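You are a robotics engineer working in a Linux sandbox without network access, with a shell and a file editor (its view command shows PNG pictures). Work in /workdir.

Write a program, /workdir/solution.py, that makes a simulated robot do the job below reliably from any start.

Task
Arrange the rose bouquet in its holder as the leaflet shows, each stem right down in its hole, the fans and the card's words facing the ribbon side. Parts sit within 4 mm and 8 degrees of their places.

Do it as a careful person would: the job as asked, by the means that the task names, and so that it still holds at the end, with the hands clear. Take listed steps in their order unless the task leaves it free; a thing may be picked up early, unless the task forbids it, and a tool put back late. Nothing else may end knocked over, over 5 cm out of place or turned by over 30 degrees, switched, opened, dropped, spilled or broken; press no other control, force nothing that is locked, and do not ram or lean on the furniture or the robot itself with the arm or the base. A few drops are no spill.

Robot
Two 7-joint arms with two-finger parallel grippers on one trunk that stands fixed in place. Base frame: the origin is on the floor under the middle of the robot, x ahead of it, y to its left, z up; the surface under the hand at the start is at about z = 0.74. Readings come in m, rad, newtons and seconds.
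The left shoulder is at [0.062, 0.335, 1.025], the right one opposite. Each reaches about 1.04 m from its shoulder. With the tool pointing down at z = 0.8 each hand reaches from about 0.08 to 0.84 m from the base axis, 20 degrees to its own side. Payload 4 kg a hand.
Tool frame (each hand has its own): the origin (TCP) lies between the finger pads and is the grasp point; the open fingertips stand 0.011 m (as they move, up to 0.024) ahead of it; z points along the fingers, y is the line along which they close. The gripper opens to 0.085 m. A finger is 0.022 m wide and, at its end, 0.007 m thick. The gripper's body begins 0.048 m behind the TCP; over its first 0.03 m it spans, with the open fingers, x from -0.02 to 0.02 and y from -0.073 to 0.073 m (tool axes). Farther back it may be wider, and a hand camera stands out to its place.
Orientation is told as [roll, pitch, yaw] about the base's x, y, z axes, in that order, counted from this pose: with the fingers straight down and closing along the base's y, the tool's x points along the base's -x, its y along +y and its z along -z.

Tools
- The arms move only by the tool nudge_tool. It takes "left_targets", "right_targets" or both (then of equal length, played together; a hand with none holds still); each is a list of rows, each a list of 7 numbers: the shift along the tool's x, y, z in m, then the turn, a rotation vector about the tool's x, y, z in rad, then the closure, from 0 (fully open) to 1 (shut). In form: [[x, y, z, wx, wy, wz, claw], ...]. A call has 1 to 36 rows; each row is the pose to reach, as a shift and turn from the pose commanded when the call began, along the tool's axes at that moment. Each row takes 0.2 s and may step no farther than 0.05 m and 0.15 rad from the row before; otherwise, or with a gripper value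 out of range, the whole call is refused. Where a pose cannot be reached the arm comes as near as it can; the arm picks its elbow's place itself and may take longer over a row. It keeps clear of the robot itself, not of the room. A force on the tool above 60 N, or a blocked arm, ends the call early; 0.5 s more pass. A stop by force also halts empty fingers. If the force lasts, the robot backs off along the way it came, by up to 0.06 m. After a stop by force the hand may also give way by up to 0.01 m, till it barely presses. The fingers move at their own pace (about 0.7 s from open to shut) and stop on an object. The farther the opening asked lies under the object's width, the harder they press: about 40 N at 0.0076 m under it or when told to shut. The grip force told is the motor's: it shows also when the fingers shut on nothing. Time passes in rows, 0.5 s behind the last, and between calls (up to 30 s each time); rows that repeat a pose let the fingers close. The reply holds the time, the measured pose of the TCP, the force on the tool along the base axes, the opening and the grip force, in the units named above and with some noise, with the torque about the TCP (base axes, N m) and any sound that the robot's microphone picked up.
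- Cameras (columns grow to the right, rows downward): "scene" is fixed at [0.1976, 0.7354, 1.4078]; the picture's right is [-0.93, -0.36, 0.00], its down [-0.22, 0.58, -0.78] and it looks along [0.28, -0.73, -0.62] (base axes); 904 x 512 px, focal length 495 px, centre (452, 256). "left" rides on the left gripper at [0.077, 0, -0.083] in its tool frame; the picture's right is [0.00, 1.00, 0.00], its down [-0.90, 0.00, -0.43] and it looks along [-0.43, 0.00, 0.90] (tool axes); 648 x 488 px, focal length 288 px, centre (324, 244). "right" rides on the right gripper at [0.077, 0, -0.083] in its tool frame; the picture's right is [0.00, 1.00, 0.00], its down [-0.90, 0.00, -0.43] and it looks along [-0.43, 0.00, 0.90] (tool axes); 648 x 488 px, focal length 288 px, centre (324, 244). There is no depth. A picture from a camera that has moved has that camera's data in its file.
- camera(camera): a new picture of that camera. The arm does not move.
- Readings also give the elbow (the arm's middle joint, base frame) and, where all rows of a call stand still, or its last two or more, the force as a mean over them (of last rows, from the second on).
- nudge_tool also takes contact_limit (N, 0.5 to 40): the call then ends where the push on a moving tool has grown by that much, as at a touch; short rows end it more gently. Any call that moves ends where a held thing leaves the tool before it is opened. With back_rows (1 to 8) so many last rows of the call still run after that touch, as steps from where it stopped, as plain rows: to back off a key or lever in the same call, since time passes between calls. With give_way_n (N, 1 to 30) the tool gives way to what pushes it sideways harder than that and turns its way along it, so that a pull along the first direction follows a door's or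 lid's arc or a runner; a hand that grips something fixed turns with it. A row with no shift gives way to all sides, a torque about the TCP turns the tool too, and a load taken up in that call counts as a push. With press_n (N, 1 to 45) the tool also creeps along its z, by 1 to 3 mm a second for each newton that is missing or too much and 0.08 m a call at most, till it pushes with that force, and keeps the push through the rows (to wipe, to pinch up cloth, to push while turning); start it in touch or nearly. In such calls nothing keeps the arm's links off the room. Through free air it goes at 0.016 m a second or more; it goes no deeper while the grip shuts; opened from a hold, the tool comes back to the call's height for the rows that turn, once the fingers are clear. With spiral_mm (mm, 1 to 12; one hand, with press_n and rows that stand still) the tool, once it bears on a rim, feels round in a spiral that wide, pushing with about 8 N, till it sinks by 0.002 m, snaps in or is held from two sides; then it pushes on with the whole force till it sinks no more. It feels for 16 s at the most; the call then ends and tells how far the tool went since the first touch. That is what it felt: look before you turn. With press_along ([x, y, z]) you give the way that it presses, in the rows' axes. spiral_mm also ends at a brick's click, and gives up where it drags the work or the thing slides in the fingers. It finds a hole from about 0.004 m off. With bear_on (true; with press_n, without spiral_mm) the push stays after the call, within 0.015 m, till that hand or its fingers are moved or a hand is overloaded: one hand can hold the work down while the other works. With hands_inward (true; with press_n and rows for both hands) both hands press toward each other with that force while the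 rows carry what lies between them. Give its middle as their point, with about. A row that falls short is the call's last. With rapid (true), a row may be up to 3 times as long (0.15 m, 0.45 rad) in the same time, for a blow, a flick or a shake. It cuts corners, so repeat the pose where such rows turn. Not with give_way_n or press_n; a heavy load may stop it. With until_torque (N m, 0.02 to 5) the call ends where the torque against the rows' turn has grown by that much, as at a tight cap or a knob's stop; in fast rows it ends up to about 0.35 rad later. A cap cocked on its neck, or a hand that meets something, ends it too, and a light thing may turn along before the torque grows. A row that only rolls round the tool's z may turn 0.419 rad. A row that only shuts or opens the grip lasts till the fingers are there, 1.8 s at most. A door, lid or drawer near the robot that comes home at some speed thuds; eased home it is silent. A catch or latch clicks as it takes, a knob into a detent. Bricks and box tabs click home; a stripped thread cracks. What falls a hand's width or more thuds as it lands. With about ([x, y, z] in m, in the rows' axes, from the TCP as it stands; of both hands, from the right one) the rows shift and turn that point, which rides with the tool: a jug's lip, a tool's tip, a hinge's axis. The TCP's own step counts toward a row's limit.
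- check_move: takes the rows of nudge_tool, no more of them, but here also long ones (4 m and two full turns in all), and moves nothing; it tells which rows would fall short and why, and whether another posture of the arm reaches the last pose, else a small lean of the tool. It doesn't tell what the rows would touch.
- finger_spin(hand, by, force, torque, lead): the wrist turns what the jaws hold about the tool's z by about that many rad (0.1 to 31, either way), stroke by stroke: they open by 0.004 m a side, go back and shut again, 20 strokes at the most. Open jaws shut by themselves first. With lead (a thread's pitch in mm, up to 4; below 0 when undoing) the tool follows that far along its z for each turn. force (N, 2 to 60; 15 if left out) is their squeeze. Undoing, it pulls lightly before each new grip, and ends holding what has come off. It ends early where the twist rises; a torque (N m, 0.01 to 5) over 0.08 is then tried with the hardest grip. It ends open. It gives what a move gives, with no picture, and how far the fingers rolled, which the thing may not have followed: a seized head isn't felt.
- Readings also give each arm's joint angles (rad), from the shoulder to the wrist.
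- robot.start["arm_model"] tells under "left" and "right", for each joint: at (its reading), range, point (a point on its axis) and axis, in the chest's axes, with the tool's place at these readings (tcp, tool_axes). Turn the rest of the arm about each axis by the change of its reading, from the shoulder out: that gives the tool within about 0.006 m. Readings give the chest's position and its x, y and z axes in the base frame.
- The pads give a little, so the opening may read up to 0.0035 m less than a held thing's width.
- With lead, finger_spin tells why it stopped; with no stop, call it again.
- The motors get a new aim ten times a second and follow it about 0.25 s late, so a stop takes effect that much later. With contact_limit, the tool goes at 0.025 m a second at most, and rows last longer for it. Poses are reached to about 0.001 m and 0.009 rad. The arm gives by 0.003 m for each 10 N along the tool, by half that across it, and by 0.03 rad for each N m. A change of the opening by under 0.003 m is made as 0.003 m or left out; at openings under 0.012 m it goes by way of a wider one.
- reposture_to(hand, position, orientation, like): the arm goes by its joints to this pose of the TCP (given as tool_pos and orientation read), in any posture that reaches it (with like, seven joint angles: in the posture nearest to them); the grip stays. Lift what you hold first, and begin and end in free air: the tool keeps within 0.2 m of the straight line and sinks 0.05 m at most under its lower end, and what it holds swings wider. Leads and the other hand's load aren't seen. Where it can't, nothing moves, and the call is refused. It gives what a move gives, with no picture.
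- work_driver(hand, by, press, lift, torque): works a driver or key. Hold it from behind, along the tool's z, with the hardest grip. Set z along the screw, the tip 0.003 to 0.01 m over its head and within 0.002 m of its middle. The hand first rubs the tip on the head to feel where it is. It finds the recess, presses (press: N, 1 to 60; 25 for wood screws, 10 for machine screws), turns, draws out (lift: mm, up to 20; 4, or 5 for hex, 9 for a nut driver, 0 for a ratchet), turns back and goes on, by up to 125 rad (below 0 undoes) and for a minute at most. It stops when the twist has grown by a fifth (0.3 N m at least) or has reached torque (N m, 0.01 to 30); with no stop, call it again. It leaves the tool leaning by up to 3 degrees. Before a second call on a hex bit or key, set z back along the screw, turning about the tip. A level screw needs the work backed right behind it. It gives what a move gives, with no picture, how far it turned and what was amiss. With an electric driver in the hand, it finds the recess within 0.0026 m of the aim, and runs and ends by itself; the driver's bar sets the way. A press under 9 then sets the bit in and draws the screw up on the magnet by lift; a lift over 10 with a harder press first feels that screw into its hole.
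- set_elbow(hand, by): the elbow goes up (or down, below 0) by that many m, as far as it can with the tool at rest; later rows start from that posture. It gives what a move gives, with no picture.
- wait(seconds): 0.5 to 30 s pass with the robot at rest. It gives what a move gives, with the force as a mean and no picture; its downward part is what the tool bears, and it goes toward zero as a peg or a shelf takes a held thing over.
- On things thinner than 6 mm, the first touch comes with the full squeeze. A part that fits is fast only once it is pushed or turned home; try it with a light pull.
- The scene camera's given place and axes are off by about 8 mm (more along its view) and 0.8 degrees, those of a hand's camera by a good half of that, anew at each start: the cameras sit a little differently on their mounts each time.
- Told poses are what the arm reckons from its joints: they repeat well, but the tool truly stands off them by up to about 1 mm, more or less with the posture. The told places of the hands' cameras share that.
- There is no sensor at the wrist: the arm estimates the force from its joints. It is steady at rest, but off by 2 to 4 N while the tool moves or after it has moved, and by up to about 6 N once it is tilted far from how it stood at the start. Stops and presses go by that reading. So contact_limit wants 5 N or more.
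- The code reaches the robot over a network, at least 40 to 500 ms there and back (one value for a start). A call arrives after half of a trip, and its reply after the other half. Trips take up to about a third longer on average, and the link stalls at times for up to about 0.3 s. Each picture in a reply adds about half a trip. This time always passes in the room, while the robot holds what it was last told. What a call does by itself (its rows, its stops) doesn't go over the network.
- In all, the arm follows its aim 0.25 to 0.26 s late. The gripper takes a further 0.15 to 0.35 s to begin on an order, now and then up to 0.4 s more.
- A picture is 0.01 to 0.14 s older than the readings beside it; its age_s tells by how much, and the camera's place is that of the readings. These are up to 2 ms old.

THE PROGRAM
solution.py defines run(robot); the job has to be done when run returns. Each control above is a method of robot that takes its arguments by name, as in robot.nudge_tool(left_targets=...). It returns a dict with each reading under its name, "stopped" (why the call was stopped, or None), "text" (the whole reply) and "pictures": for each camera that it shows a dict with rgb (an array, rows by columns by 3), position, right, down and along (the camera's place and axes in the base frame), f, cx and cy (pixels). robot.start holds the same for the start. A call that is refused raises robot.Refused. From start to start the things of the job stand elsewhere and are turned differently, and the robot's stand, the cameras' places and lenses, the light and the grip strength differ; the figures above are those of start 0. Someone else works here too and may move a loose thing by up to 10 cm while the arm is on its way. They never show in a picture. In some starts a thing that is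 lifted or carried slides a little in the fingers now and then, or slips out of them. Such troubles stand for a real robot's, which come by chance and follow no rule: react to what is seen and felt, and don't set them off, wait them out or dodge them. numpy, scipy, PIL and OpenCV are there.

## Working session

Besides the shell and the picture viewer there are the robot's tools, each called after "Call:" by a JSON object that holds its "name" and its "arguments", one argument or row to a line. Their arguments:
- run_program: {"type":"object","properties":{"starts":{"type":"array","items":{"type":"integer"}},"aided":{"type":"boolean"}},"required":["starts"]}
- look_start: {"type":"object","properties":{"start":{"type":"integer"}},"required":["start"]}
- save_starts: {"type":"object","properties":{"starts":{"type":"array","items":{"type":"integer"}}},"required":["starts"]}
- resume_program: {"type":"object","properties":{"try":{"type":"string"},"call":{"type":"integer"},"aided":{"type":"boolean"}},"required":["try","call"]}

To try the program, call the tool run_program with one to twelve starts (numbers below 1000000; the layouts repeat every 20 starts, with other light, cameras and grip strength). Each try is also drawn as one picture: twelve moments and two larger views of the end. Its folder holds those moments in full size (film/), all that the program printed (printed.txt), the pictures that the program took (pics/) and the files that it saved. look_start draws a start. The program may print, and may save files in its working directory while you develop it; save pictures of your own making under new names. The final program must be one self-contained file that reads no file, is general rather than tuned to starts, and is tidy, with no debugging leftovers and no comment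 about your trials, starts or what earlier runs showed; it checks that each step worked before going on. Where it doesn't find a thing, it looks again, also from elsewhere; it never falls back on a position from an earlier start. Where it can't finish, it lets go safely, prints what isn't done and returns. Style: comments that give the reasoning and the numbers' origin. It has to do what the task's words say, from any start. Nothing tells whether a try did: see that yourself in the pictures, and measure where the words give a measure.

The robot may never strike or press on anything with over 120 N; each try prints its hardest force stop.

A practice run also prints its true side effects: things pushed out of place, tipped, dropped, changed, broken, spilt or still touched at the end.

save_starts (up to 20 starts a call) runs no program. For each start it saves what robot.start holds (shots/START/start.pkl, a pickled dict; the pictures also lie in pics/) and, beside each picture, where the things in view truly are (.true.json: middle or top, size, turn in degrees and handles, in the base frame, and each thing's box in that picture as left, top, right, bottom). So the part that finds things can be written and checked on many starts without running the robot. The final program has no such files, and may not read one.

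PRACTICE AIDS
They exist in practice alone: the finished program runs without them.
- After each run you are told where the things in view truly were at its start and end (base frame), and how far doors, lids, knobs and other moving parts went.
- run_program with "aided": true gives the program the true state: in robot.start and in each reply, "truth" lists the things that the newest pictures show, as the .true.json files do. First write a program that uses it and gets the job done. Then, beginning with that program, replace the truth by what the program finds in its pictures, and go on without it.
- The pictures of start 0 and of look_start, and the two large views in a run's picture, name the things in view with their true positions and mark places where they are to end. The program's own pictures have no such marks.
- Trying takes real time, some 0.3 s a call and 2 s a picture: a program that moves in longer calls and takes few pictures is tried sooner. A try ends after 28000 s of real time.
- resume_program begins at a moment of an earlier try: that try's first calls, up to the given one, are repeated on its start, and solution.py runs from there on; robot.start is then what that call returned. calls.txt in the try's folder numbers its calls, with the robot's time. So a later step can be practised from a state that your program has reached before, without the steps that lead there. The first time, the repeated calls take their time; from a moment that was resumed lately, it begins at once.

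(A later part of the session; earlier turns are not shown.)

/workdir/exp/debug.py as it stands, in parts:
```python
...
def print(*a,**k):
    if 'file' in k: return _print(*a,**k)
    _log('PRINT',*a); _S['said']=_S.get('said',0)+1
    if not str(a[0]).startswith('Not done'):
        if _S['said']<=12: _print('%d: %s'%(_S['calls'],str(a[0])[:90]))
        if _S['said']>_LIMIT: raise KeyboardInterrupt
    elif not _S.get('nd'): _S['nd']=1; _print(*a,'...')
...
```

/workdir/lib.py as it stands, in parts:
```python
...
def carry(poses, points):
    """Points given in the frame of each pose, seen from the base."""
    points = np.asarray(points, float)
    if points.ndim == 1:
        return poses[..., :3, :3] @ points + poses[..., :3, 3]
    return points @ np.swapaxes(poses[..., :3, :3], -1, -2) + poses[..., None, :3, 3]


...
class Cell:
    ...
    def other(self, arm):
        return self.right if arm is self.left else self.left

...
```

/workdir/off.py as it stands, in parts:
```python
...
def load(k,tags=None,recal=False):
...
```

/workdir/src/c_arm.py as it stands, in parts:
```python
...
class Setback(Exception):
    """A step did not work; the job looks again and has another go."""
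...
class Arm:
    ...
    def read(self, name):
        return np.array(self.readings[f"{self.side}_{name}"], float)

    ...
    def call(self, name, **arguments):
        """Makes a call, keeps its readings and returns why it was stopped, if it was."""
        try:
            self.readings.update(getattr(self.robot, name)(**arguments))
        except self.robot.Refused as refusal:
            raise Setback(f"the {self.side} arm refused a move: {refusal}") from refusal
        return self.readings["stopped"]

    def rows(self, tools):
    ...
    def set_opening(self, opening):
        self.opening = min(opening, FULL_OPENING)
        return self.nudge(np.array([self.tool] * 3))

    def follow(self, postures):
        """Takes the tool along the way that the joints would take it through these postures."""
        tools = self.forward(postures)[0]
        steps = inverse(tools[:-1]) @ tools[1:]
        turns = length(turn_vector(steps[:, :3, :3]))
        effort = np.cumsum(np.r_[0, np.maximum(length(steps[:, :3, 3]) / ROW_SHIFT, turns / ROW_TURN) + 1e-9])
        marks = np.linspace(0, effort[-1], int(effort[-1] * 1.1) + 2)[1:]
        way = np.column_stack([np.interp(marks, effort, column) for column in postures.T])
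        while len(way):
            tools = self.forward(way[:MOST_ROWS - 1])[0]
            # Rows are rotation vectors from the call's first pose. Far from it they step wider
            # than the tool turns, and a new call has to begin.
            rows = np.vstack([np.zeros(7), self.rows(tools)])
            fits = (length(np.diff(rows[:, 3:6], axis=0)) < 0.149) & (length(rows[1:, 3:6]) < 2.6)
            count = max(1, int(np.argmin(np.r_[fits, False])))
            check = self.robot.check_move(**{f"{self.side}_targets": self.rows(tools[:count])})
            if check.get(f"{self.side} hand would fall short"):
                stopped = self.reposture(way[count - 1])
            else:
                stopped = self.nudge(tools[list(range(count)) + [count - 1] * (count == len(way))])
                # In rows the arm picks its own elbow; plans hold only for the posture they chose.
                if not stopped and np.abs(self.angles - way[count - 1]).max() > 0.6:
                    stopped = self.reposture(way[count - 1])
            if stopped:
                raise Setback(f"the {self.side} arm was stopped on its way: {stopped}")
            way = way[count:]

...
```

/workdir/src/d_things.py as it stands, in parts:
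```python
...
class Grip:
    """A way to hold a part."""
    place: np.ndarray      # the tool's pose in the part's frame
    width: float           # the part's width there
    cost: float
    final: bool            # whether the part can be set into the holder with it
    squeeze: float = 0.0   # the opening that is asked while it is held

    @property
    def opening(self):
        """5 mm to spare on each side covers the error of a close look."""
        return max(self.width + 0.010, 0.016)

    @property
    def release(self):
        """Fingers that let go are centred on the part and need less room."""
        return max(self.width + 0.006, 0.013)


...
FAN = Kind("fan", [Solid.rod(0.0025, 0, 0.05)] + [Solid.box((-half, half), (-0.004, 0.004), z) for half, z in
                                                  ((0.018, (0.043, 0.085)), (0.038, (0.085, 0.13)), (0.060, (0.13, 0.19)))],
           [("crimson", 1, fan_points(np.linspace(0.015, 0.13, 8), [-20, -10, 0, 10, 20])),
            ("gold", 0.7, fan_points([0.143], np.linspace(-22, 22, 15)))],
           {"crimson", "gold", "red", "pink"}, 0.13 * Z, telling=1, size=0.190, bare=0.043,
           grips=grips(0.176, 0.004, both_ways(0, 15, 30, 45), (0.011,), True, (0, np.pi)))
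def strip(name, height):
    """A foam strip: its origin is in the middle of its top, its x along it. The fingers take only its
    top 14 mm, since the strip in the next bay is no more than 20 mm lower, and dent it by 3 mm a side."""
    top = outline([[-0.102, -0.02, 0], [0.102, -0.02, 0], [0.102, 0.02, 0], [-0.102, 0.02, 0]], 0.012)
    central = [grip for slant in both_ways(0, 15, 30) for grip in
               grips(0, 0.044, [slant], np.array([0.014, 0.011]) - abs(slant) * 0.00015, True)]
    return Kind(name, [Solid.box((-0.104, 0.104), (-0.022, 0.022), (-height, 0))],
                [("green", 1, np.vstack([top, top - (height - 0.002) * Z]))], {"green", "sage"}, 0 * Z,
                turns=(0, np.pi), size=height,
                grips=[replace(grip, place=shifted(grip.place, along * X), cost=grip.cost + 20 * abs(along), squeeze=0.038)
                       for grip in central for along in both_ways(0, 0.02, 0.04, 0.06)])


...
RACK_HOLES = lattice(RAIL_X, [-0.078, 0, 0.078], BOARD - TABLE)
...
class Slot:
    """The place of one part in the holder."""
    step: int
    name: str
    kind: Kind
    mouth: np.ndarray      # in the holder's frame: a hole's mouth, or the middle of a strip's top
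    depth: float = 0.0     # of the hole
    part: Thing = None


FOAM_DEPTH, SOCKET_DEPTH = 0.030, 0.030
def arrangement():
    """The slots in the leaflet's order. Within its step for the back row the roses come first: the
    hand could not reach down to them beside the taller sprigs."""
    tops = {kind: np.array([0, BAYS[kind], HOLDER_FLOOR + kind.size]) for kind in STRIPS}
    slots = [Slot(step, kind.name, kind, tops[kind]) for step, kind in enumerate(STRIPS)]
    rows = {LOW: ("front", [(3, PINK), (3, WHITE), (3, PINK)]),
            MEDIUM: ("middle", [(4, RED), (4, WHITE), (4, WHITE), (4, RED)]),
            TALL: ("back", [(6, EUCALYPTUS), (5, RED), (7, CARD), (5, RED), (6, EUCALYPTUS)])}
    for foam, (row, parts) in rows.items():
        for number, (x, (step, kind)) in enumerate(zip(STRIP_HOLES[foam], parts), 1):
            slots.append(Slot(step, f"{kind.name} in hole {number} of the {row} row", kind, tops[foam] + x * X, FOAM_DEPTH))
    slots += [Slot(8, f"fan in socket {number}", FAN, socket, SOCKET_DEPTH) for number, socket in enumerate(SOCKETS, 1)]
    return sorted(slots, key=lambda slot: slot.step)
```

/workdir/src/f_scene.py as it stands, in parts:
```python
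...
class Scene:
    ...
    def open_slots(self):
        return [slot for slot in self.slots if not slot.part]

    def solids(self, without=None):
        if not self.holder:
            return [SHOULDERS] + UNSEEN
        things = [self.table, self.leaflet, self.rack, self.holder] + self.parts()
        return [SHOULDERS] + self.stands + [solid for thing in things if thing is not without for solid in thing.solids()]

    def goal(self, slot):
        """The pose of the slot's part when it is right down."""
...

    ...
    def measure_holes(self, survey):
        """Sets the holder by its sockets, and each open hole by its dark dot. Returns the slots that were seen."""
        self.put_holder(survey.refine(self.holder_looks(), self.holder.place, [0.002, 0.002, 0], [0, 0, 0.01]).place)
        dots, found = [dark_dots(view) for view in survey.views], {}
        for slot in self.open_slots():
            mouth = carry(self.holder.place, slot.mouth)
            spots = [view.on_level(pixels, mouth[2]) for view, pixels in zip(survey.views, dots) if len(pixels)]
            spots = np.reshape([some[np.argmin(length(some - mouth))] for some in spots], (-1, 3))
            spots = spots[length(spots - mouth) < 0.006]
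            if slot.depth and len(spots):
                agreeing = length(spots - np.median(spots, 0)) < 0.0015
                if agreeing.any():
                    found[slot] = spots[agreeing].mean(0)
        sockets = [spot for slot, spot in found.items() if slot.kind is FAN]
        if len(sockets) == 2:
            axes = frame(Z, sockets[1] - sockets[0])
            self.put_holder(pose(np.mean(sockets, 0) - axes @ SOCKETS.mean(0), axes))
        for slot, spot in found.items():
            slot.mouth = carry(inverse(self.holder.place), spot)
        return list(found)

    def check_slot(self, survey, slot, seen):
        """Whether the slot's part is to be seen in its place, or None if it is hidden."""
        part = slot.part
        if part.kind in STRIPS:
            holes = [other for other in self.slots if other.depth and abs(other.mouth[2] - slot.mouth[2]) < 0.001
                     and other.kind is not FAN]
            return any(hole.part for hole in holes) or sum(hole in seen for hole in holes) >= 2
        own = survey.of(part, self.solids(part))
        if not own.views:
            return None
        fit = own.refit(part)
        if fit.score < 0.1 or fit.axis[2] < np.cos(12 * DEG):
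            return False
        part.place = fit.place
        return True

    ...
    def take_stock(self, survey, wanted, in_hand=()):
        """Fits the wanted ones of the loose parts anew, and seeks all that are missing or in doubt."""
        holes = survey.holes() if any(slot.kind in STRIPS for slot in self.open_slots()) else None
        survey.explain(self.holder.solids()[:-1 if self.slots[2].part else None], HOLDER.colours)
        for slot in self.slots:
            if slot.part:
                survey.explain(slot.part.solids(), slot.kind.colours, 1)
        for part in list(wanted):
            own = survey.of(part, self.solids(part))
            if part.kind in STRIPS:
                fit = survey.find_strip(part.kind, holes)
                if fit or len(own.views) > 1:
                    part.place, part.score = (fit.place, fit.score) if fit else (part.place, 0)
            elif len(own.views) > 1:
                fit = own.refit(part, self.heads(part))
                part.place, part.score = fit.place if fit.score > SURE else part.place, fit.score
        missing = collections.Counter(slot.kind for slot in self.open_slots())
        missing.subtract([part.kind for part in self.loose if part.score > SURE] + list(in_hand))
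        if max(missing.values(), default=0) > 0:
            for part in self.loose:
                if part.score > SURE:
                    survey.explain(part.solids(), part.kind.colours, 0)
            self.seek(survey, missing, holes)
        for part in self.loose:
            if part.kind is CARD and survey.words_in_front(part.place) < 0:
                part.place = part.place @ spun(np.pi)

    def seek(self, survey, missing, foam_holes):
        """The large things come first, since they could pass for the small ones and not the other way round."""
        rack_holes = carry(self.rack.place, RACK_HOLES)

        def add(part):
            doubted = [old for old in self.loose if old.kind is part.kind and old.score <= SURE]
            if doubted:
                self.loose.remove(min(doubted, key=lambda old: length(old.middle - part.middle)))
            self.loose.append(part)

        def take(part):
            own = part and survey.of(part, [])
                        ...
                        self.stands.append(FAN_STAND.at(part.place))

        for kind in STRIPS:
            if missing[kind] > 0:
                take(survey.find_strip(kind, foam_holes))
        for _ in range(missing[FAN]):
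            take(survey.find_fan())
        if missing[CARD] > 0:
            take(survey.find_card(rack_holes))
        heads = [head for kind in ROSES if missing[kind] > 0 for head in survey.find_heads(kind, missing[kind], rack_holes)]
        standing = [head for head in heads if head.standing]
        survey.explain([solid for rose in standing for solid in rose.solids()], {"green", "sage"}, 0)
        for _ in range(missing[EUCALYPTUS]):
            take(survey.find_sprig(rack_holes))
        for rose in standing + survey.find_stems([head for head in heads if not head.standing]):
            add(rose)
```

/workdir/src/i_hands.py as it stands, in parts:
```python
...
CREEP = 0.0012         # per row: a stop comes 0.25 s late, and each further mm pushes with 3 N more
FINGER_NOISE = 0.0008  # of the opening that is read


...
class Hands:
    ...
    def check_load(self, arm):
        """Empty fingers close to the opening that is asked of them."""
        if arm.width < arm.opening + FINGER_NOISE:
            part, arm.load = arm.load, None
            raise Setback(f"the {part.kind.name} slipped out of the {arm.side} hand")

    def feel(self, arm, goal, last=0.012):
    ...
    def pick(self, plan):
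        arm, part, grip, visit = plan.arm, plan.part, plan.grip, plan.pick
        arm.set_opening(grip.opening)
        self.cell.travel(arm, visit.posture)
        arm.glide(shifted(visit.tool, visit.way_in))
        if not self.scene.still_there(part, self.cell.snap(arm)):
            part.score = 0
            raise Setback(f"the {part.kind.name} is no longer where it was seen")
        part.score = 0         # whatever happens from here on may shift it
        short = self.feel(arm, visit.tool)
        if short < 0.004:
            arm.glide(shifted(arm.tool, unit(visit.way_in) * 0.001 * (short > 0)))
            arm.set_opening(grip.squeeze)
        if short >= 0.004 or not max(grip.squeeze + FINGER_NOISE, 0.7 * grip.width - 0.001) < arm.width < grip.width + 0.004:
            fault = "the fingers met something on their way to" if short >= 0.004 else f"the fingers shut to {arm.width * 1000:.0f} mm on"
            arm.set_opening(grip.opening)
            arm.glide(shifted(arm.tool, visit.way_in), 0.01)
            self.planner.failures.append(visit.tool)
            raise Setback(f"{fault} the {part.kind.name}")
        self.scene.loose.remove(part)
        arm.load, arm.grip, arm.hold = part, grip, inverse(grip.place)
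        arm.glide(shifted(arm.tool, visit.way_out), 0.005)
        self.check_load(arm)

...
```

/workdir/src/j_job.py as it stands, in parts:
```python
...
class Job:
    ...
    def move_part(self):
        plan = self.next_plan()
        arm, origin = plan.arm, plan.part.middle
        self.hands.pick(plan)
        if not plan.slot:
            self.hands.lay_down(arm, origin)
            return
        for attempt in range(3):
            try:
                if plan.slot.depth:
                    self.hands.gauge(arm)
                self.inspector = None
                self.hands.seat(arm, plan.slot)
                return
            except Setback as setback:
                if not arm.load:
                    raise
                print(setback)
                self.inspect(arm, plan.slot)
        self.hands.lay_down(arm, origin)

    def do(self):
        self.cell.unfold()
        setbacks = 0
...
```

```bash
cd /workdir
python3 - <<'EOF'
s=open('src/d_things.py').read()
s=s.replace('''    squeeze: float = 0.0   # the opening that is asked while it is held
''','').replace(", squeeze=0.038)",")").replace("20 mm lower, and dent it by 3 mm a side.","20 mm lower.")
s=s.replace('''    depth: float = 0.0     # of the hole
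''','''    depth: float = 0.0     # of the hole
    foam: "Slot" = None    # the slot of the strip that the hole is in
''')
s=s.replace("tops[foam] + x * X, FOAM_DEPTH))","tops[foam] + x * X,\n                              FOAM_DEPTH, slots[STRIPS.index(foam)]))")
open('src/d_things.py','w').write(s)

s=open('src/f_scene.py').read()
s=s.replace('''    def solids(self, without=None):
''','''    def open_holes(self):
        return [slot for slot in self.open_slots() if slot.depth and (not slot.foam or slot.foam.part)]

    def solids(self, without=None):
''')
s=s.replace('''        for slot in self.open_slots():
            mouth =''','''        for slot in self.open_holes():
            mouth =''').replace("            if slot.depth and len(spots):\n","            if len(spots):\n")
s=s.replace('''            holes = [other for other in self.slots if other.depth and abs(other.mouth[2] - slot.mouth[2]) < 0.001
                     and other.kind is not FAN]
''','''            holes = [other for other in self.slots if other.foam is slot]
''')
s=s.replace('''        rack_holes = carry(self.rack.place, RACK_HOLES)
''','''        holes = np.vstack([carry(self.rack.place, RACK_HOLES)] + [self.goal(slot)[:3, 3] for slot in self.open_holes()])
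''').replace("(rack_holes)","(holes)").replace(", rack_holes)",", holes)")
open('src/f_scene.py','w').write(s)

s=open('src/c_arm.py').read()
s=s.replace('''        return self.readings["stopped"]
''','''        if "left the tool" in (self.readings["stopped"] or ""):
            raise Setback("a part slipped out of the fingers")
        return self.readings["stopped"]
''')
s=s.replace('''    def follow(self, postures):
''','''    def holds_something(self):
        """Empty fingers shut to nothing. The reading is noisy by 0.5 mm, and the card only 2 mm thick."""
        for _ in range(3):
            if self.width > 0.0012:
                return True
            self.call("wait", seconds=0.5)
        return False

    def follow(self, postures):
''')
open('src/c_arm.py','w').write(s)

s=open('src/i_hands.py').read()
s=s.replace('''FINGER_NOISE = 0.0008  # of the opening that is read
''','')
s=s.replace('''        """Empty fingers close to the opening that is asked of them."""
        if arm.width < arm.opening + FINGER_NOISE:
            part, arm.load = arm.load, None
            raise Setback(f"the {part.kind.name} slipped out of the {arm.side} hand")
''','''        if not arm.holds_something():
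            raise Setback(f"the {arm.load.kind.name} is no longer in the {arm.side} hand")
''')
s=s.replace("arm.set_opening(grip.squeeze)","arm.set_opening(0)")
s=s.replace("if short >= 0.004 or not max(grip.squeeze + FINGER_NOISE, 0.7 * grip.width - 0.001) < arm.width < grip.width + 0.004:",
"if short >= 0.004 or not arm.holds_something() or not 0.45 * grip.width < arm.width < grip.width + 0.004:")
open('src/i_hands.py','w').write(s)

s=open('src/j_job.py').read()
s=s.replace('''                if not arm.load:
                    raise
''','''                if not arm.holds_something():
                    raise
''')
s=s.replace('''                print(setback)
                setbacks += 1
''','''                print(setback)
                setbacks += 1
                for arm in (self.cell.left, self.cell.right):
                    if arm.load and not arm.holds_something():
                        arm.load = None
''')
open('src/j_job.py','w').write(s)
EOF
python3 build.py exp/debug.py
```

```text
2027 lines
```

Call:
{"name": "run_program", "arguments": {
  "starts": [30,28],
  "aided": true
}}

```text
start 30: the program ran to its end; ended at 430 s after 291 calls; force stops 0; side effects: bouquet medium is still touched; picture: runs/016_start30/film.png
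truly, at the start (base frame, m): bouquet holder middle [0.418, -0.008, 0.775], turned -82.0 degrees; low foam strip middle [0.335, 0.288, 0.77], turned -94.0 degrees; medium foam strip middle [0.408, 0.313, 0.78], turned 94.0 degrees; tall foam strip middle [0.483, 0.278, 0.79], turned -94.0 degrees; short rose middle [0.349, -0.228, 0.802], turned -86.0 degrees; short rose middle [0.355, -0.308, 0.802], turned -86.0 degrees; short rose middle [0.36, -0.385, 0.802], turned -86.0 degrees; short rose middle [0.426, -0.223, 0.802], turned -86.0 degrees; short rose middle [0.432, -0.303, 0.802], turned -86.0 degrees; short rose middle [0.451, -0.408, 0.767], turned -89.0 degrees; short rose middle [0.508, -0.148, 0.756], turned -166.0 degrees; short rose middle [0.508, -0.296, 0.802], turned -86.0 degrees; short rose middle [0.523, -0.423, 0.763], turned 142.0 degrees; eucalyptus sprig middle [0.632, -0.193, 0.755], turned 22.0 degrees; eucalyptus sprig middle [0.587, -0.291, 0.827], turned -86.0 degrees; card pick middle [0.586, -0.373, 0.828], turned -86.0 degrees
truly, at the end (base frame, m): bouquet holder middle [0.418, -0.008, 0.775], turned -82.0 degrees; low foam strip middle [0.262, 0.285, 0.763], turned 25.0 degrees; medium foam strip middle [0.449, 0.01, 0.907], turned 0.0 degrees; tall foam strip middle [0.483, 0.278, 0.79], turned -94.0 degrees; short rose middle [0.349, -0.228, 0.802], turned -86.0 degrees; short rose middle [0.355, -0.308, 0.802], turned -86.0 degrees; short rose middle [0.36, -0.385, 0.802], turned -86.0 degrees; short rose middle [0.426, -0.223, 0.802], turned -86.0 degrees; short rose middle [0.432, -0.303, 0.802], turned -86.0 degrees; short rose middle [0.451, -0.408, 0.767], turned -89.0 degrees; short rose middle [0.508, -0.148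, 0.756], turned -166.0 degrees; short rose middle [0.508, -0.296, 0.802], turned -86.0 degrees; short rose middle [0.523, -0.423, 0.763], turned 142.0 degrees; eucalyptus sprig middle [0.632, -0.193, 0.755], turned 22.0 degrees; eucalyptus sprig middle [0.587, -0.291, 0.827], turned -86.0 degrees; card pick middle [0.586, -0.373, 0.828], turned -86.0 degrees
95: a part slipped out of the fingers
166: no part for the low strip is to be seen
209: the low strip did not go down
244: the low strip did not go down
280: the low strip did not go down
ay_down(arm, origin)
    ~~~~~~~~~~~~~~~~~~~^^^^^^^^^^^^^
  File "solution.py", line 1952, in g
    try: r=f(*a,**k)
           ~^^^^^^^^
  File "solution.py", line 1800, in lay_down
    visit = self.planner.bed(arm, kind, arm.grip, arm.hold, near)
  File "solution.py", line 1620, in bed
    beds = pose(spot) @ spun(azimuth + asides) @ shifted(kind.lying, -0.5 * kind.size * X) @ pose(axes=turn(np.outer(-raised, Y)))
                                                 ~~~~~~~^^^^^^^^^^^^^^^^^^^^^^^^^^^^^^^^^^
  File "solution.py", line 67, in shifted
    return pose(poses[..., :3, 3] + shift, poses[..., :3, :3])
                ~~~~~^^^^^^^^^^^^
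TypeError: 'NoneType' object is not subscriptable

real 235 cpu 29 pics 63

start 28: the program ran to its end; ended at 859 s after 515 calls; force stops 0; side effects: bouquet white4 is still touched; pressed on left wall with the arm or base; picture: runs/016_start28/film.png
truly, at the start (base frame, m): bouquet holder middle [0.46, 0.063, 0.775], turned 10.0 degrees; low foam strip middle [0.343, 0.341, 0.77], turned -89.0 degrees; medium foam strip middle [0.417, 0.341, 0.78], turned -89.0 degrees; tall foam strip middle [0.491, 0.342, 0.79], turned -89.0 degrees; short rose middle [0.306, -0.166, 0.755], turned 21.0 degrees; short rose middle [0.353, -0.277, 0.802], turned -84.0 degrees; short rose middle [0.361, -0.354, 0.802], turned -84.0 degrees; short rose middle [0.369, -0.063, 0.756], turned 86.0 degrees; short rose middle [0.43, -0.269, 0.802], turned -84.0 degrees; short rose middle [0.438, -0.347, 0.802], turned -84.0 degrees; short rose middle [0.501, -0.185, 0.802], turned -84.0 degrees; short rose middle [0.51, -0.259, 0.802], turned -81.0 degrees; short rose middle [0.531, -0.27, 0.805], turned -59.0 degrees; eucalyptus sprig middle [0.58, -0.175, 0.827], turned -84.0 degrees; eucalyptus sprig middle [0.587, -0.253, 0.827], turned -84.0 degrees; card pick middle [0.59, -0.332, 0.828], turned -84.0 degrees
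truly, at the end (base frame, m): bouquet holder middle [0.46, 0.063, 0.775], turned 10.0 degrees; low foam strip middle [0.471, 0.007, 0.768], turned -170.0 degrees; medium foam strip middle [0.462, 0.055, 0.778], turned -170.0 degrees; tall foam strip middle [0.453, 0.103, 0.788], turned 9.0 degrees; short rose middle [0.306, -0.166, 0.755], turned 21.0 degrees; short rose middle [0.548, -0.566, 0.755], turned -124.0 degrees; short rose middle [0.365, -0.355, 0.794], turned 171.0 degrees; short rose middle [0.369, -0.063, 0.756], turned 86.0 degrees; short rose middle [0.471, 0.004, 0.895], turned -62.0 degrees; short rose middle [0.437, -0.347, 0.802], turned -84.0 degrees; short rose middle [0.501, -0.185, 0.802], turned -84.0 degrees; short rose middle [0.51, -0.259, 0.802], turned -81.0 degrees; short rose middle [0.531, -0.27, 0.805], turned -59.0 degrees; eucalyptus sprig middle [0.58, -0.175, 0.827], turned -84.0 degrees; eucalyptus sprig middle [0.588, -0.253, 0.827], turned -84.0 degrees; card pick middle [0.59, -0.332, 0.828], turned -84.0 degrees
140: the fingers shut to 0 mm on the medium strip
261: the pink rose in hole 1 of the front row did not go down
295: the pink rose in hole 1 of the front row did not go down
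328: the pink rose in hole 1 of the front row did not go down
386: the white rose in hole 2 of the front row did not go down
420: the white rose in hole 2 of the front row did not go down
454: the white rose in hole 2 of the front row did not go down
469: the right arm was stopped on its way: stopped in row 4 (right hand): the arm was blocked; 
515: the white rose in hole 2 of the front row did not go down
ABORTED
real 386 cpu 58 pics 106
```

```bash
cd /workdir; awk '$1>=86 && $1<=275' runs/016_start28/trace.txt | grep -v "choose\|pics \[\|^      " | cut -c1-170 | head -150
```

```text
  86  106.4      l nudge  [0.352  0.3574 0.9549] F [-1.2 -1.7 -0.4] w54.3 g0 
  90  109.2   < still_there True 0.77 low s@[0.342 0.34  0.769] t0 s0.91 err[-0.6 -0.5 -0.8] tt0 [0.0s]
  91  112.5      l nudge 6.0 [0.3428 0.3402 0.8108] F [ 0.3 -0.7  1.7] w54.3 g0 
  92  114.7      l nudge 6.0 [0.3416 0.3401 0.7991] F [-0.4  0.1  0.9] w54.3 g0 
  94  117.6      l nudge  [0.3421 0.3403 0.7997] F [ 0.  -1.3  0.9] w25.6 g28 
  95  121.2  > seat low strip goal [0.4691 0.0067 0.79  ]
  98  127.8      l nudge 6.0 [0.4695 0.007  0.8415] F [-1.5 -0.7  1.6] w25.6 g29 
  99  128.8      l nudge 6.0 [0.4697 0.007  0.8418] F [-1.1 -0.7  1. ] w25.6 g29 
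 101  133.7      l nudge 6.0 [0.4691 0.0067 0.8232] F [-0.3 -0.8  0.9] w25.6 g28 
 102  137.9      l nudge 8.0 [0.4688 0.0073 0.7977] F [-1.6 -1.8  1.3] w25.6 g28 stopped in row 18 (left hand): the force on the tool changed by as muc
 103  138.8   > let_go off [-0.3  0.7  1.1] mm
 104  140.4       l nudge  [0.4694 0.0065 0.7986] F [-1.   0.1  1.5] w50.4 g0 
 105  143.3  > inspect left
 114  155.0   < follow_holder moved False [0.1s]
 114  155.0   < measure_holes holde@[0.46  0.063 0.775] t0 s0.56 err[-0.3 -0.2  0. ] tt0 3:[ 0.5 -0.4] 4:[ 0.4 -0.3] 5:[ 0.3 -0.3] 15:[ 0.1 -0. ] 16:[-0.1 -0. ] [0.1s]
 114  155.0  > look_closely left mediu@[0.416 0.341 0.779] t0 s0.89 err[-0.7  0.1 -0.9] tt0
 117  160.8      l repos  [0.3974 0.347  0.9751] F [-1.2 -0.6  0.1] w50.4 g0 
 124  168.6   < take_stock 16 loose
 124  168.6  > pick medium strip [0.4165 0.3411 0.819 ]
 125  170.5      l nudge  [0.4264 0.325  0.9759] F [0.4 0.  1.1] w54.3 g0 
 131  177.0   < still_there True 0.77 mediu@[0.417 0.341 0.779] t0 s0.91 err[-0.5  0.  -0.8] tt0 [0.1s]
 132  180.5      l nudge 6.0 [0.4165 0.3408 0.8307] F [0.  0.4 1.9] w54.3 g0 
 133  182.6      l nudge 6.0 [0.4164 0.3415 0.8196] F [-1.3 -0.1  3.4] w54.3 g1 
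 135  185.5      l nudge  [0.4163 0.3413 0.8192] F [-0.1  0.   0. ] w0.0 g22 
 136  186.5      l wait  [0.4164 0.3413 0.8192] F [-0.2  0.   0.1] w0.0 g22 
 137  187.6      l wait  [0.4163 0.3413 0.8192] F [-0.1  0.1  0.1] w0.0 g23 
 138  188.6      l wait  [0.4163 0.3413 0.8192] F [-0.2  0.   0.2] w0.0 g23 
 139  190.4      l nudge  [0.4164 0.3413 0.8192] F [0.  0.  0.2] w54.0 g0 
 140  192.6   ! SETBACK pick the fingers shut to 0 mm on the medium strip
 140  192.6  PRINT the fingers shut to 0 mm on the medium strip
 140  192.6  > look_closely left mediu@[0.417 0.341 0.779] t0 s0.00 err[-0.5  0.  -0.8] tt0
 149  203.5   < take_stock 16 loose
 149  203.5  > pick medium strip [0.3562 0.3654 0.8191]
 154  211.3   < still_there True 0.77 mediu@[0.356 0.365 0.779] t0 s0.91 err[ 0.2 -0.6 -0.6] tt0 [0.1s]
 155  214.6      l nudge 6.0 [0.3558 0.3656 0.831 ] F [-0.4 -0.1  0. ] w54.0 g0 
 156  216.8      l nudge 6.0 [0.3559 0.3652 0.8191] F [0.  1.2 1.5] w54.0 g0 
 158  219.5      l nudge  [0.3566 0.3656 0.82  ] F [-0.5 -0.3  1.6] w25.6 g28 
 159  223.0  > seat medium strip goal [0.4611 0.0549 0.81  ]
 162  229.4      l nudge 6.0 [0.4611 0.0557 0.8739] F [-0.4 -0.5  2.4] w25.6 g29 
 163  230.9      l nudge 6.0 [0.4616 0.0549 0.8752] F [-0.4 -0.6  0.3] w25.6 g29 
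 165  235.8      l nudge 6.0 [0.4609 0.0554 0.8554] F [-1.3  0.3  0.7] w25.6 g29 
 166  241.4      l nudge 8.0 [0.4616 0.0547 0.8181] F [-0.1 -1.7  1.9] w25.6 g28 stopped in row 25 (left hand): the force on the tool changed by as muc
 167  242.3   > let_go off [ 0.5 -0.2  1.3] mm
 168  243.9       l nudge  [0.4616 0.0547 0.8191] F [-0.8 -0.3  0.4] w49.7 g0 
 169  246.6  > inspect left
 178  258.1   < follow_holder moved False [0.1s]
 178  258.1   < measure_holes holde@[0.46  0.063 0.775] t0 s0.56 err[-0.3 -0.1  0. ] tt0 3:[ 0.6 -0.3] 4:[ 0.5 -0.2] 5:[ 0.2 -0.1] 6:[ 0.3 -0.6] 7:[ 0.2 -0.4] 8:[ 0.  -0.
 178  258.1  > look_closely left tall @[0.49  0.342 0.789] t0 s0.90 err[-0.8 -0.3 -0.6] tt0
 187  267.8   < take_stock 15 loose
 187  267.8  > pick tall strip [0.4907 0.3018 0.8389]
 188  270.1      l nudge  [0.5    0.3239 0.9954] F [-1.6  1.4 -0.5] w53.6 g0 
 192  273.5   < still_there True 0.75 tall @[0.49  0.342 0.789] t0 s0.91 err[-0.7 -0.2 -0.8] tt0 [0.0s]
 193  277.0      l nudge 6.0 [0.4906 0.3014 0.8509] F [ 0.  -1.4  3. ] w53.6 g0 
 194  279.1      l nudge 6.0 [0.4905 0.3017 0.8388] F [ 0.2 -1.5  1.5] w53.6 g0 
 196  282.2      l nudge  [0.4916 0.3018 0.8402] F [-0.4 -0.1  3.6] w26.0 g28 
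 197  285.7  > seat tall strip goal [0.4528 0.1033 0.83  ]
 200  291.5      l nudge 6.0 [0.4925 0.1105 0.9086] F [-0.4 -0.2  2. ] w26.0 g28 
 201  292.5      l nudge 6.0 [0.4917 0.11   0.9087] F [-0.8 -0.4  1.5] w26.0 g28 
 203  297.4      l nudge 6.0 [0.4922 0.1096 0.8893] F [-1.4 -0.1  0.6] w26.0 g28 
 204  304.5      l nudge 8.0 [0.4918 0.1094 0.8384] F [ 0.4 -0.6  1.3] w26.0 g28 stopped in row 33 (left hand): the force on the tool changed by as muc
 205  305.5   > let_go off [-0.3 -0.7  1.6] mm
 206  307.2       l nudge  [0.4922 0.1096 0.8394] F [-1.1 -0.2  1.4] w50.4 g0 
 207  310.0  > inspect right
 218  327.5   < follow_holder moved False [0.1s]
 218  327.5   < measure_holes holde@[0.459 0.063 0.775] t0 s0.56 err[-1.1 -0.1  0. ] tt0 3:[0.8 0.2] 4:[0.7 0.5] 5:[ 0.1 -0. ] 6:[1.1 0.2] 7:[ 0.4 -0.2] 8:[0.3 0.4] 9:[-0
 218  327.5  > look_closely right pink @[ 0.353 -0.278  0.802] t2 s0.92 err[ 0.1 -0.6 -0. ] tt2
 229  340.8   < take_stock 14 loose
 229  340.8  > pick pink rose [ 0.352  -0.2777  0.85  ]
 230  346.5      r nudge  [ 0.3255 -0.3264  0.9975] F [0.3 0.7 0. ] w51.2 g0 
 234  352.2   < still_there True 0.67 pink @[ 0.353 -0.277  0.802] t1 s0.85 err[ 0.1 -0.2 -0. ] tt2 [0.0s]
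 235  355.7      r nudge 6.0 [ 0.3519 -0.2778  0.8624] F [-0.7 -0.3 -0.4] w51.2 g0 
 236  357.9      r nudge 6.0 [ 0.3526 -0.2777  0.8496] F [-0.8  1.2  0.1] w51.2 g0 
 238  360.5      r nudge  [ 0.3526 -0.2777  0.85  ] F [-0.8  1.   0. ] w41.2 g29 
 239  364.1  > gauge 
 251  383.8  < gauge tip [-0.6 -0.4 -0.2] tilt [1.1 0.7] pink @[ 0.357 -0.205  0.872] t1 s0.00 err[0.9 0.8 0.3] tt1 [0.6s]
 251  383.8  > seat pink rose in hole 1 of the front row goal [ 0.4186 -0.0021  0.76  ]
 256  395.7      r nudge 6.0 [ 0.4189 -0.0002  0.8998] F [-0.6  0.1  0.2] w41.2 g29 
 257  396.6      r nudge 6.0 [ 0.4192 -0.0006  0.8986] F [0.8 0.  0.2] w41.2 g29 
 259  401.9      r nudge 6.0 [ 0.4196 -0.0003  0.8801] F [ 0.5 -0.5 -0.5] w41.2 g29 
 260  405.6      r nudge 8.0 [ 0.4192 -0.0006  0.8554] F [0.4 0.7 2.3] w41.2 g28 
 261  409.9   ! SETBACK seat the pink rose in hole 1 of the front row did not go down
 261  409.9  PRINT the pink rose in hole 1 of the front row did not go down
 261  409.9  > inspect right
 270  422.6      r repos  [ 0.4622 -0.0012  0.9399] F [-1.4 -0.5 -0.3] w41.2 g29 
 271  422.6   < follow_holder moved False [0.1s]
 271  422.6   < measure_holes holde@[0.459 0.063 0.775] t0 s0.56 err[-1.3  0.2  0. ] tt0 3:[0.2 0.4] 4:[-0.2  0.6] 5:[-0.4  0.7] 6:[1.3 0.3] 7:[ 0.9 -0. ] 8:[0.4 0.2] 9:[
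 271  422.6  > gauge 
```

```bash
cd /workdir; awk '$1>=84 && $1<=100' runs/016_start30/trace.txt | grep -v "choose\|pics \[\|^      " | cut -c1-170; awk '$1>=440 && $1<=472' runs/016_start28/trace.txt | grep -v "choose\|^      " | cut -c1-170
```

```text
  86  116.9   < take_stock 17 loose
  86  116.9  > pick low strip [0.3353 0.2882 0.7992]
  87  119.6      l nudge  [0.3472 0.303  0.9556] F [0.2 2.  2. ] w54.4 g0 
  91  125.6   < still_there True 0.77 low s@[0.335 0.288 0.769] t0 s0.89 err[ 0.3  0.2 -0.5] tt0 [0.0s]
  92  129.1      l nudge 6.0 [0.3349 0.2887 0.8112] F [0.4 1.6 0.3] w54.4 g0 
  93  131.3      l nudge 6.0 [0.3353 0.2882 0.7997] F [ 0.5  1.6 -0.1] w54.4 g0 
  95  134.2   ! SETBACK pick a part slipped out of the fingers
  95  134.2  PRINT a part slipped out of the fingers
  95  134.2  > look_closely left low s@[0.335 0.288 0.769] t0 s0.00 err[ 0.3  0.2 -0.5] tt0
 442  718.3   < find_held 0.93 pics [436, 438, 440, 442] [0.0s]
 442  718.3  < gauge tip [ 0.1 -0.8 -0.4] tilt [ 0.2 -0.1] white@[ 0.357 -0.205  0.872] t1 s0.00 err[ 0.3 -0.2 -0.5] tt1 [0.5s]
 442  718.3  > seat white rose in hole 2 of the front row goal [0.47   0.0072 0.76  ]
 449  732.0      r nudge 6.0 [0.471  0.0067 0.8988] F [-0.6  0.7 -0.6] w40.4 g29 
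 450  733.0      r nudge 6.0 [0.4712 0.007  0.9001] F [-0.3  0.1 -1.7] w40.4 g29 
 452  737.8      r nudge 6.0 [0.4713 0.0067 0.8806] F [ 0.2  0.3 -1.1] w40.4 g29 
 453  741.6      r nudge 8.0 [0.4708 0.0073 0.8556] F [-0.1  0.   3.1] w40.4 g29 
 454  745.9   ! SETBACK seat the white rose in hole 2 of the front row did not go down
 454  745.9  PRINT the white rose in hole 2 of the front row did not go down
 454  745.9  > inspect right
 463  756.0   > follow_holder pics [457, 460, 463]
 463  756.0   < follow_holder moved False [0.1s]
 463  756.0   < measure_holes holde@[0.458 0.064 0.775] t0 s0.56 err[-1.7  1.4  0. ] tt0 3:[ 2.9 -1.6] 4:[ 2.6 -1.3] 5:[ 2.2 -0.9] 6:[ 1.7 -1.8] 7:[ 1.3 -1.7] 8:[ 0.9 -0.
 463  756.0  > lay_down 
 469  770.7      r nudge  [ 0.3344 -0.5836  0.9381] F [-2.2  0.7  2.5] w40.4 g29 stopped in row 4 (right hand): the arm was blocked; the commanded pose
 469  770.7   ! SETBACK lay_down the right arm was stopped on its way: stopped in row 4 (right hand): the arm was blocked; the commanded pose is now the measured one
 469  770.7  PRINT the right arm was stopped on its way: stopped in row 4 (right hand): the arm was blocked; the commanded pose is now the measured one
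 469  770.7  > look_closely right white@[ 0.429 -0.269  0.802] t2 s0.58 err[-0.7  0.2 -0. ] tt2
```

```bash
cd /workdir && wc -l src/*.py && cat src/a_base.py
```

```text
   145 src/a_base.py
   107 src/b_view.py
   258 src/c_arm.py
   260 src/d_things.py
   395 src/e_survey.py
   192 src/f_scene.py
   107 src/g_cell.py
   219 src/h_plan.py
   124 src/i_hands.py
   120 src/j_job.py
  1927 total
"""Arranges the rose bouquet in its holder as the leaflet shows."""
import collections
import itertools
from dataclasses import dataclass, replace

import cv2
import numpy as np
from scipy import ndimage
from scipy.optimize import least_squares
from scipy.spatial.transform import Rotation


# ----------------------------------------------------------------------------------------------
# Geometry. Lengths are in m, angles in rad; a pose is a 4 x 4 matrix in the base frame.
# ----------------------------------------------------------------------------------------------

X, Y, Z = np.eye(3)
DEG = np.pi / 180


def length(v):
    return np.sqrt(np.einsum("...i,...i->...", v, v))


def unit(v):
    v = np.asarray(v, float)
    return v / np.maximum(length(v), 1e-12)[..., None]


def heading(azimuth, slope=0.0):
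    """The direction at this azimuth that rises by this slope."""
    return np.array([np.cos(azimuth) * np.cos(slope), np.sin(azimuth) * np.cos(slope), np.sin(slope)])


def turn(vectors):
    """Rotation matrices from rotation vectors."""
    vectors = np.asarray(vectors, float)
    return Rotation.from_rotvec(vectors.reshape(-1, 3)).as_matrix().reshape(vectors.shape + (3,))


def turn_vector(matrices):
    return Rotation.from_matrix(matrices).as_rotvec()


def frame(z, x=None):
    """Axes (as columns) with this z, and with x as near to the given one as can be."""
    z = unit(z)
    if x is None or length(np.cross(z, x)) < 1e-6:
        x = np.eye(3)[np.argmin(np.abs(z))]
    y = unit(np.cross(z, x))
    return np.stack([np.cross(y, z), y, z], 1)


def pose(position=(0, 0, 0), axes=np.eye(3)):
    position, axes = np.asarray(position, float), np.asarray(axes, float)
    matrix = np.zeros(np.broadcast_shapes(position.shape[:-1], axes.shape[:-2]) + (4, 4))
    matrix[..., :3, :3], matrix[..., :3, 3], matrix[..., 3, 3] = axes, position, 1
    return matrix


def spun(angle):
    """The pose that is turned by this angle about z."""
    return pose(axes=turn(np.multiply.outer(angle, Z)))


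def shifted(poses, shift):
    return pose(poses[..., :3, 3] + shift, poses[..., :3, :3])


def inverse(poses):
    return np.linalg.inv(poses)


def carry(poses, points):
    """Points given in the frame of each pose, seen from the base."""
    points = np.asarray(points, float)
    if points.ndim == 1:
        return poses[..., :3, :3] @ points + poses[..., :3, 3]
    return points @ np.swapaxes(poses[..., :3, :3], -1, -2) + poses[..., None, :3, 3]


def between(first, last, shares):
    """Poses on the straight way from one pose to another."""
    shares = np.asarray(shares, float)[:, None]
    twist = turn_vector(first[:3, :3].T @ last[:3, :3])
    return pose(first[:3, 3] + shares * (last[:3, 3] - first[:3, 3]), first[:3, :3] @ turn(shares * twist))


class Solid:
    """A box, or a cylinder about its z, that stands for a part of a thing or of the robot."""

    def __init__(self, place, half, is_round=False):
        self.place, self.half, self.is_round = place, np.asarray(half, float), is_round

    @staticmethod
    def box(x, y, z):
        low, high = np.sort(np.array([x, y, z], float), 1).T
        return Solid(pose((low + high) / 2), (high - low) / 2)

    @staticmethod
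    def rod(radius, start, end):
        start, end = (np.multiply(Z, p) if np.isscalar(p) else np.asarray(p, float) for p in (start, end))
        return Solid(pose((start + end) / 2, frame(end - start)), [radius, radius, length(end - start) / 2], True)

    def at(self, place):
        return Solid(place @ self.place, self.half, self.is_round)

    def distance(self, points):
        """How far the points lie outside; below zero inside."""
        local = np.abs((points - self.place[:3, 3]) @ self.place[:3, :3])
        if self.is_round:
            out = np.stack([np.hypot(local[..., 0], local[..., 1]), local[..., 2]], -1) - self.half[1:]
        else:
            out = local - self.half
        return length(np.maximum(out, 0)) + np.minimum(out.max(-1), 0)

    def skin(self, spacing):
        """Points on the surface, about this far apart."""
        lines = [np.linspace(-1, 1, int(np.ceil(2 * h / spacing)) + 1) for h in self.half]
        grid = np.stack(np.meshgrid(*lines), -1).reshape(-1, 3)
        grid = grid[np.abs(grid).max(1) == 1]
        if self.is_round:
            grid[:, :2] = unit(grid[:, :2]) * np.abs(grid[:, :2]).max(1, keepdims=True)
        return carry(self.place, grid * self.half)

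    def hides(self, eye, points):
        """Whether the solid, taken as a box, lies on the sight line from the eye to each point."""
        axes = self.place[:3, :3]
        start, way = (eye - self.place[:3, 3]) @ axes, (points - eye) @ axes + 1e-12
        half = self.half * ([0.85, 0.85, 1] if self.is_round else 1)
        a, b = (-half - start) / way, (half - start) / way
        enter, leave = np.minimum(a, b).max(-1), np.maximum(a, b).min(-1)
        return (enter < leave) & (enter < 1) & (leave > 0)


def clearance(points, solids, enough=0.05):
    """The least distance from each set of points (last but one axis) to the solids, up to `enough`."""
    least = np.full(points.shape[:-2], float(enough))
    low, high = points.min(-2), points.max(-2)
    middle, radius = (low + high) / 2, length(high - low) / 2
    for solid in solids:
        near = solid.distance(middle) - radius < least
        if near.any():
            least[near] = np.minimum(least[near], solid.distance(points[near]).min(-1))
    return least
```

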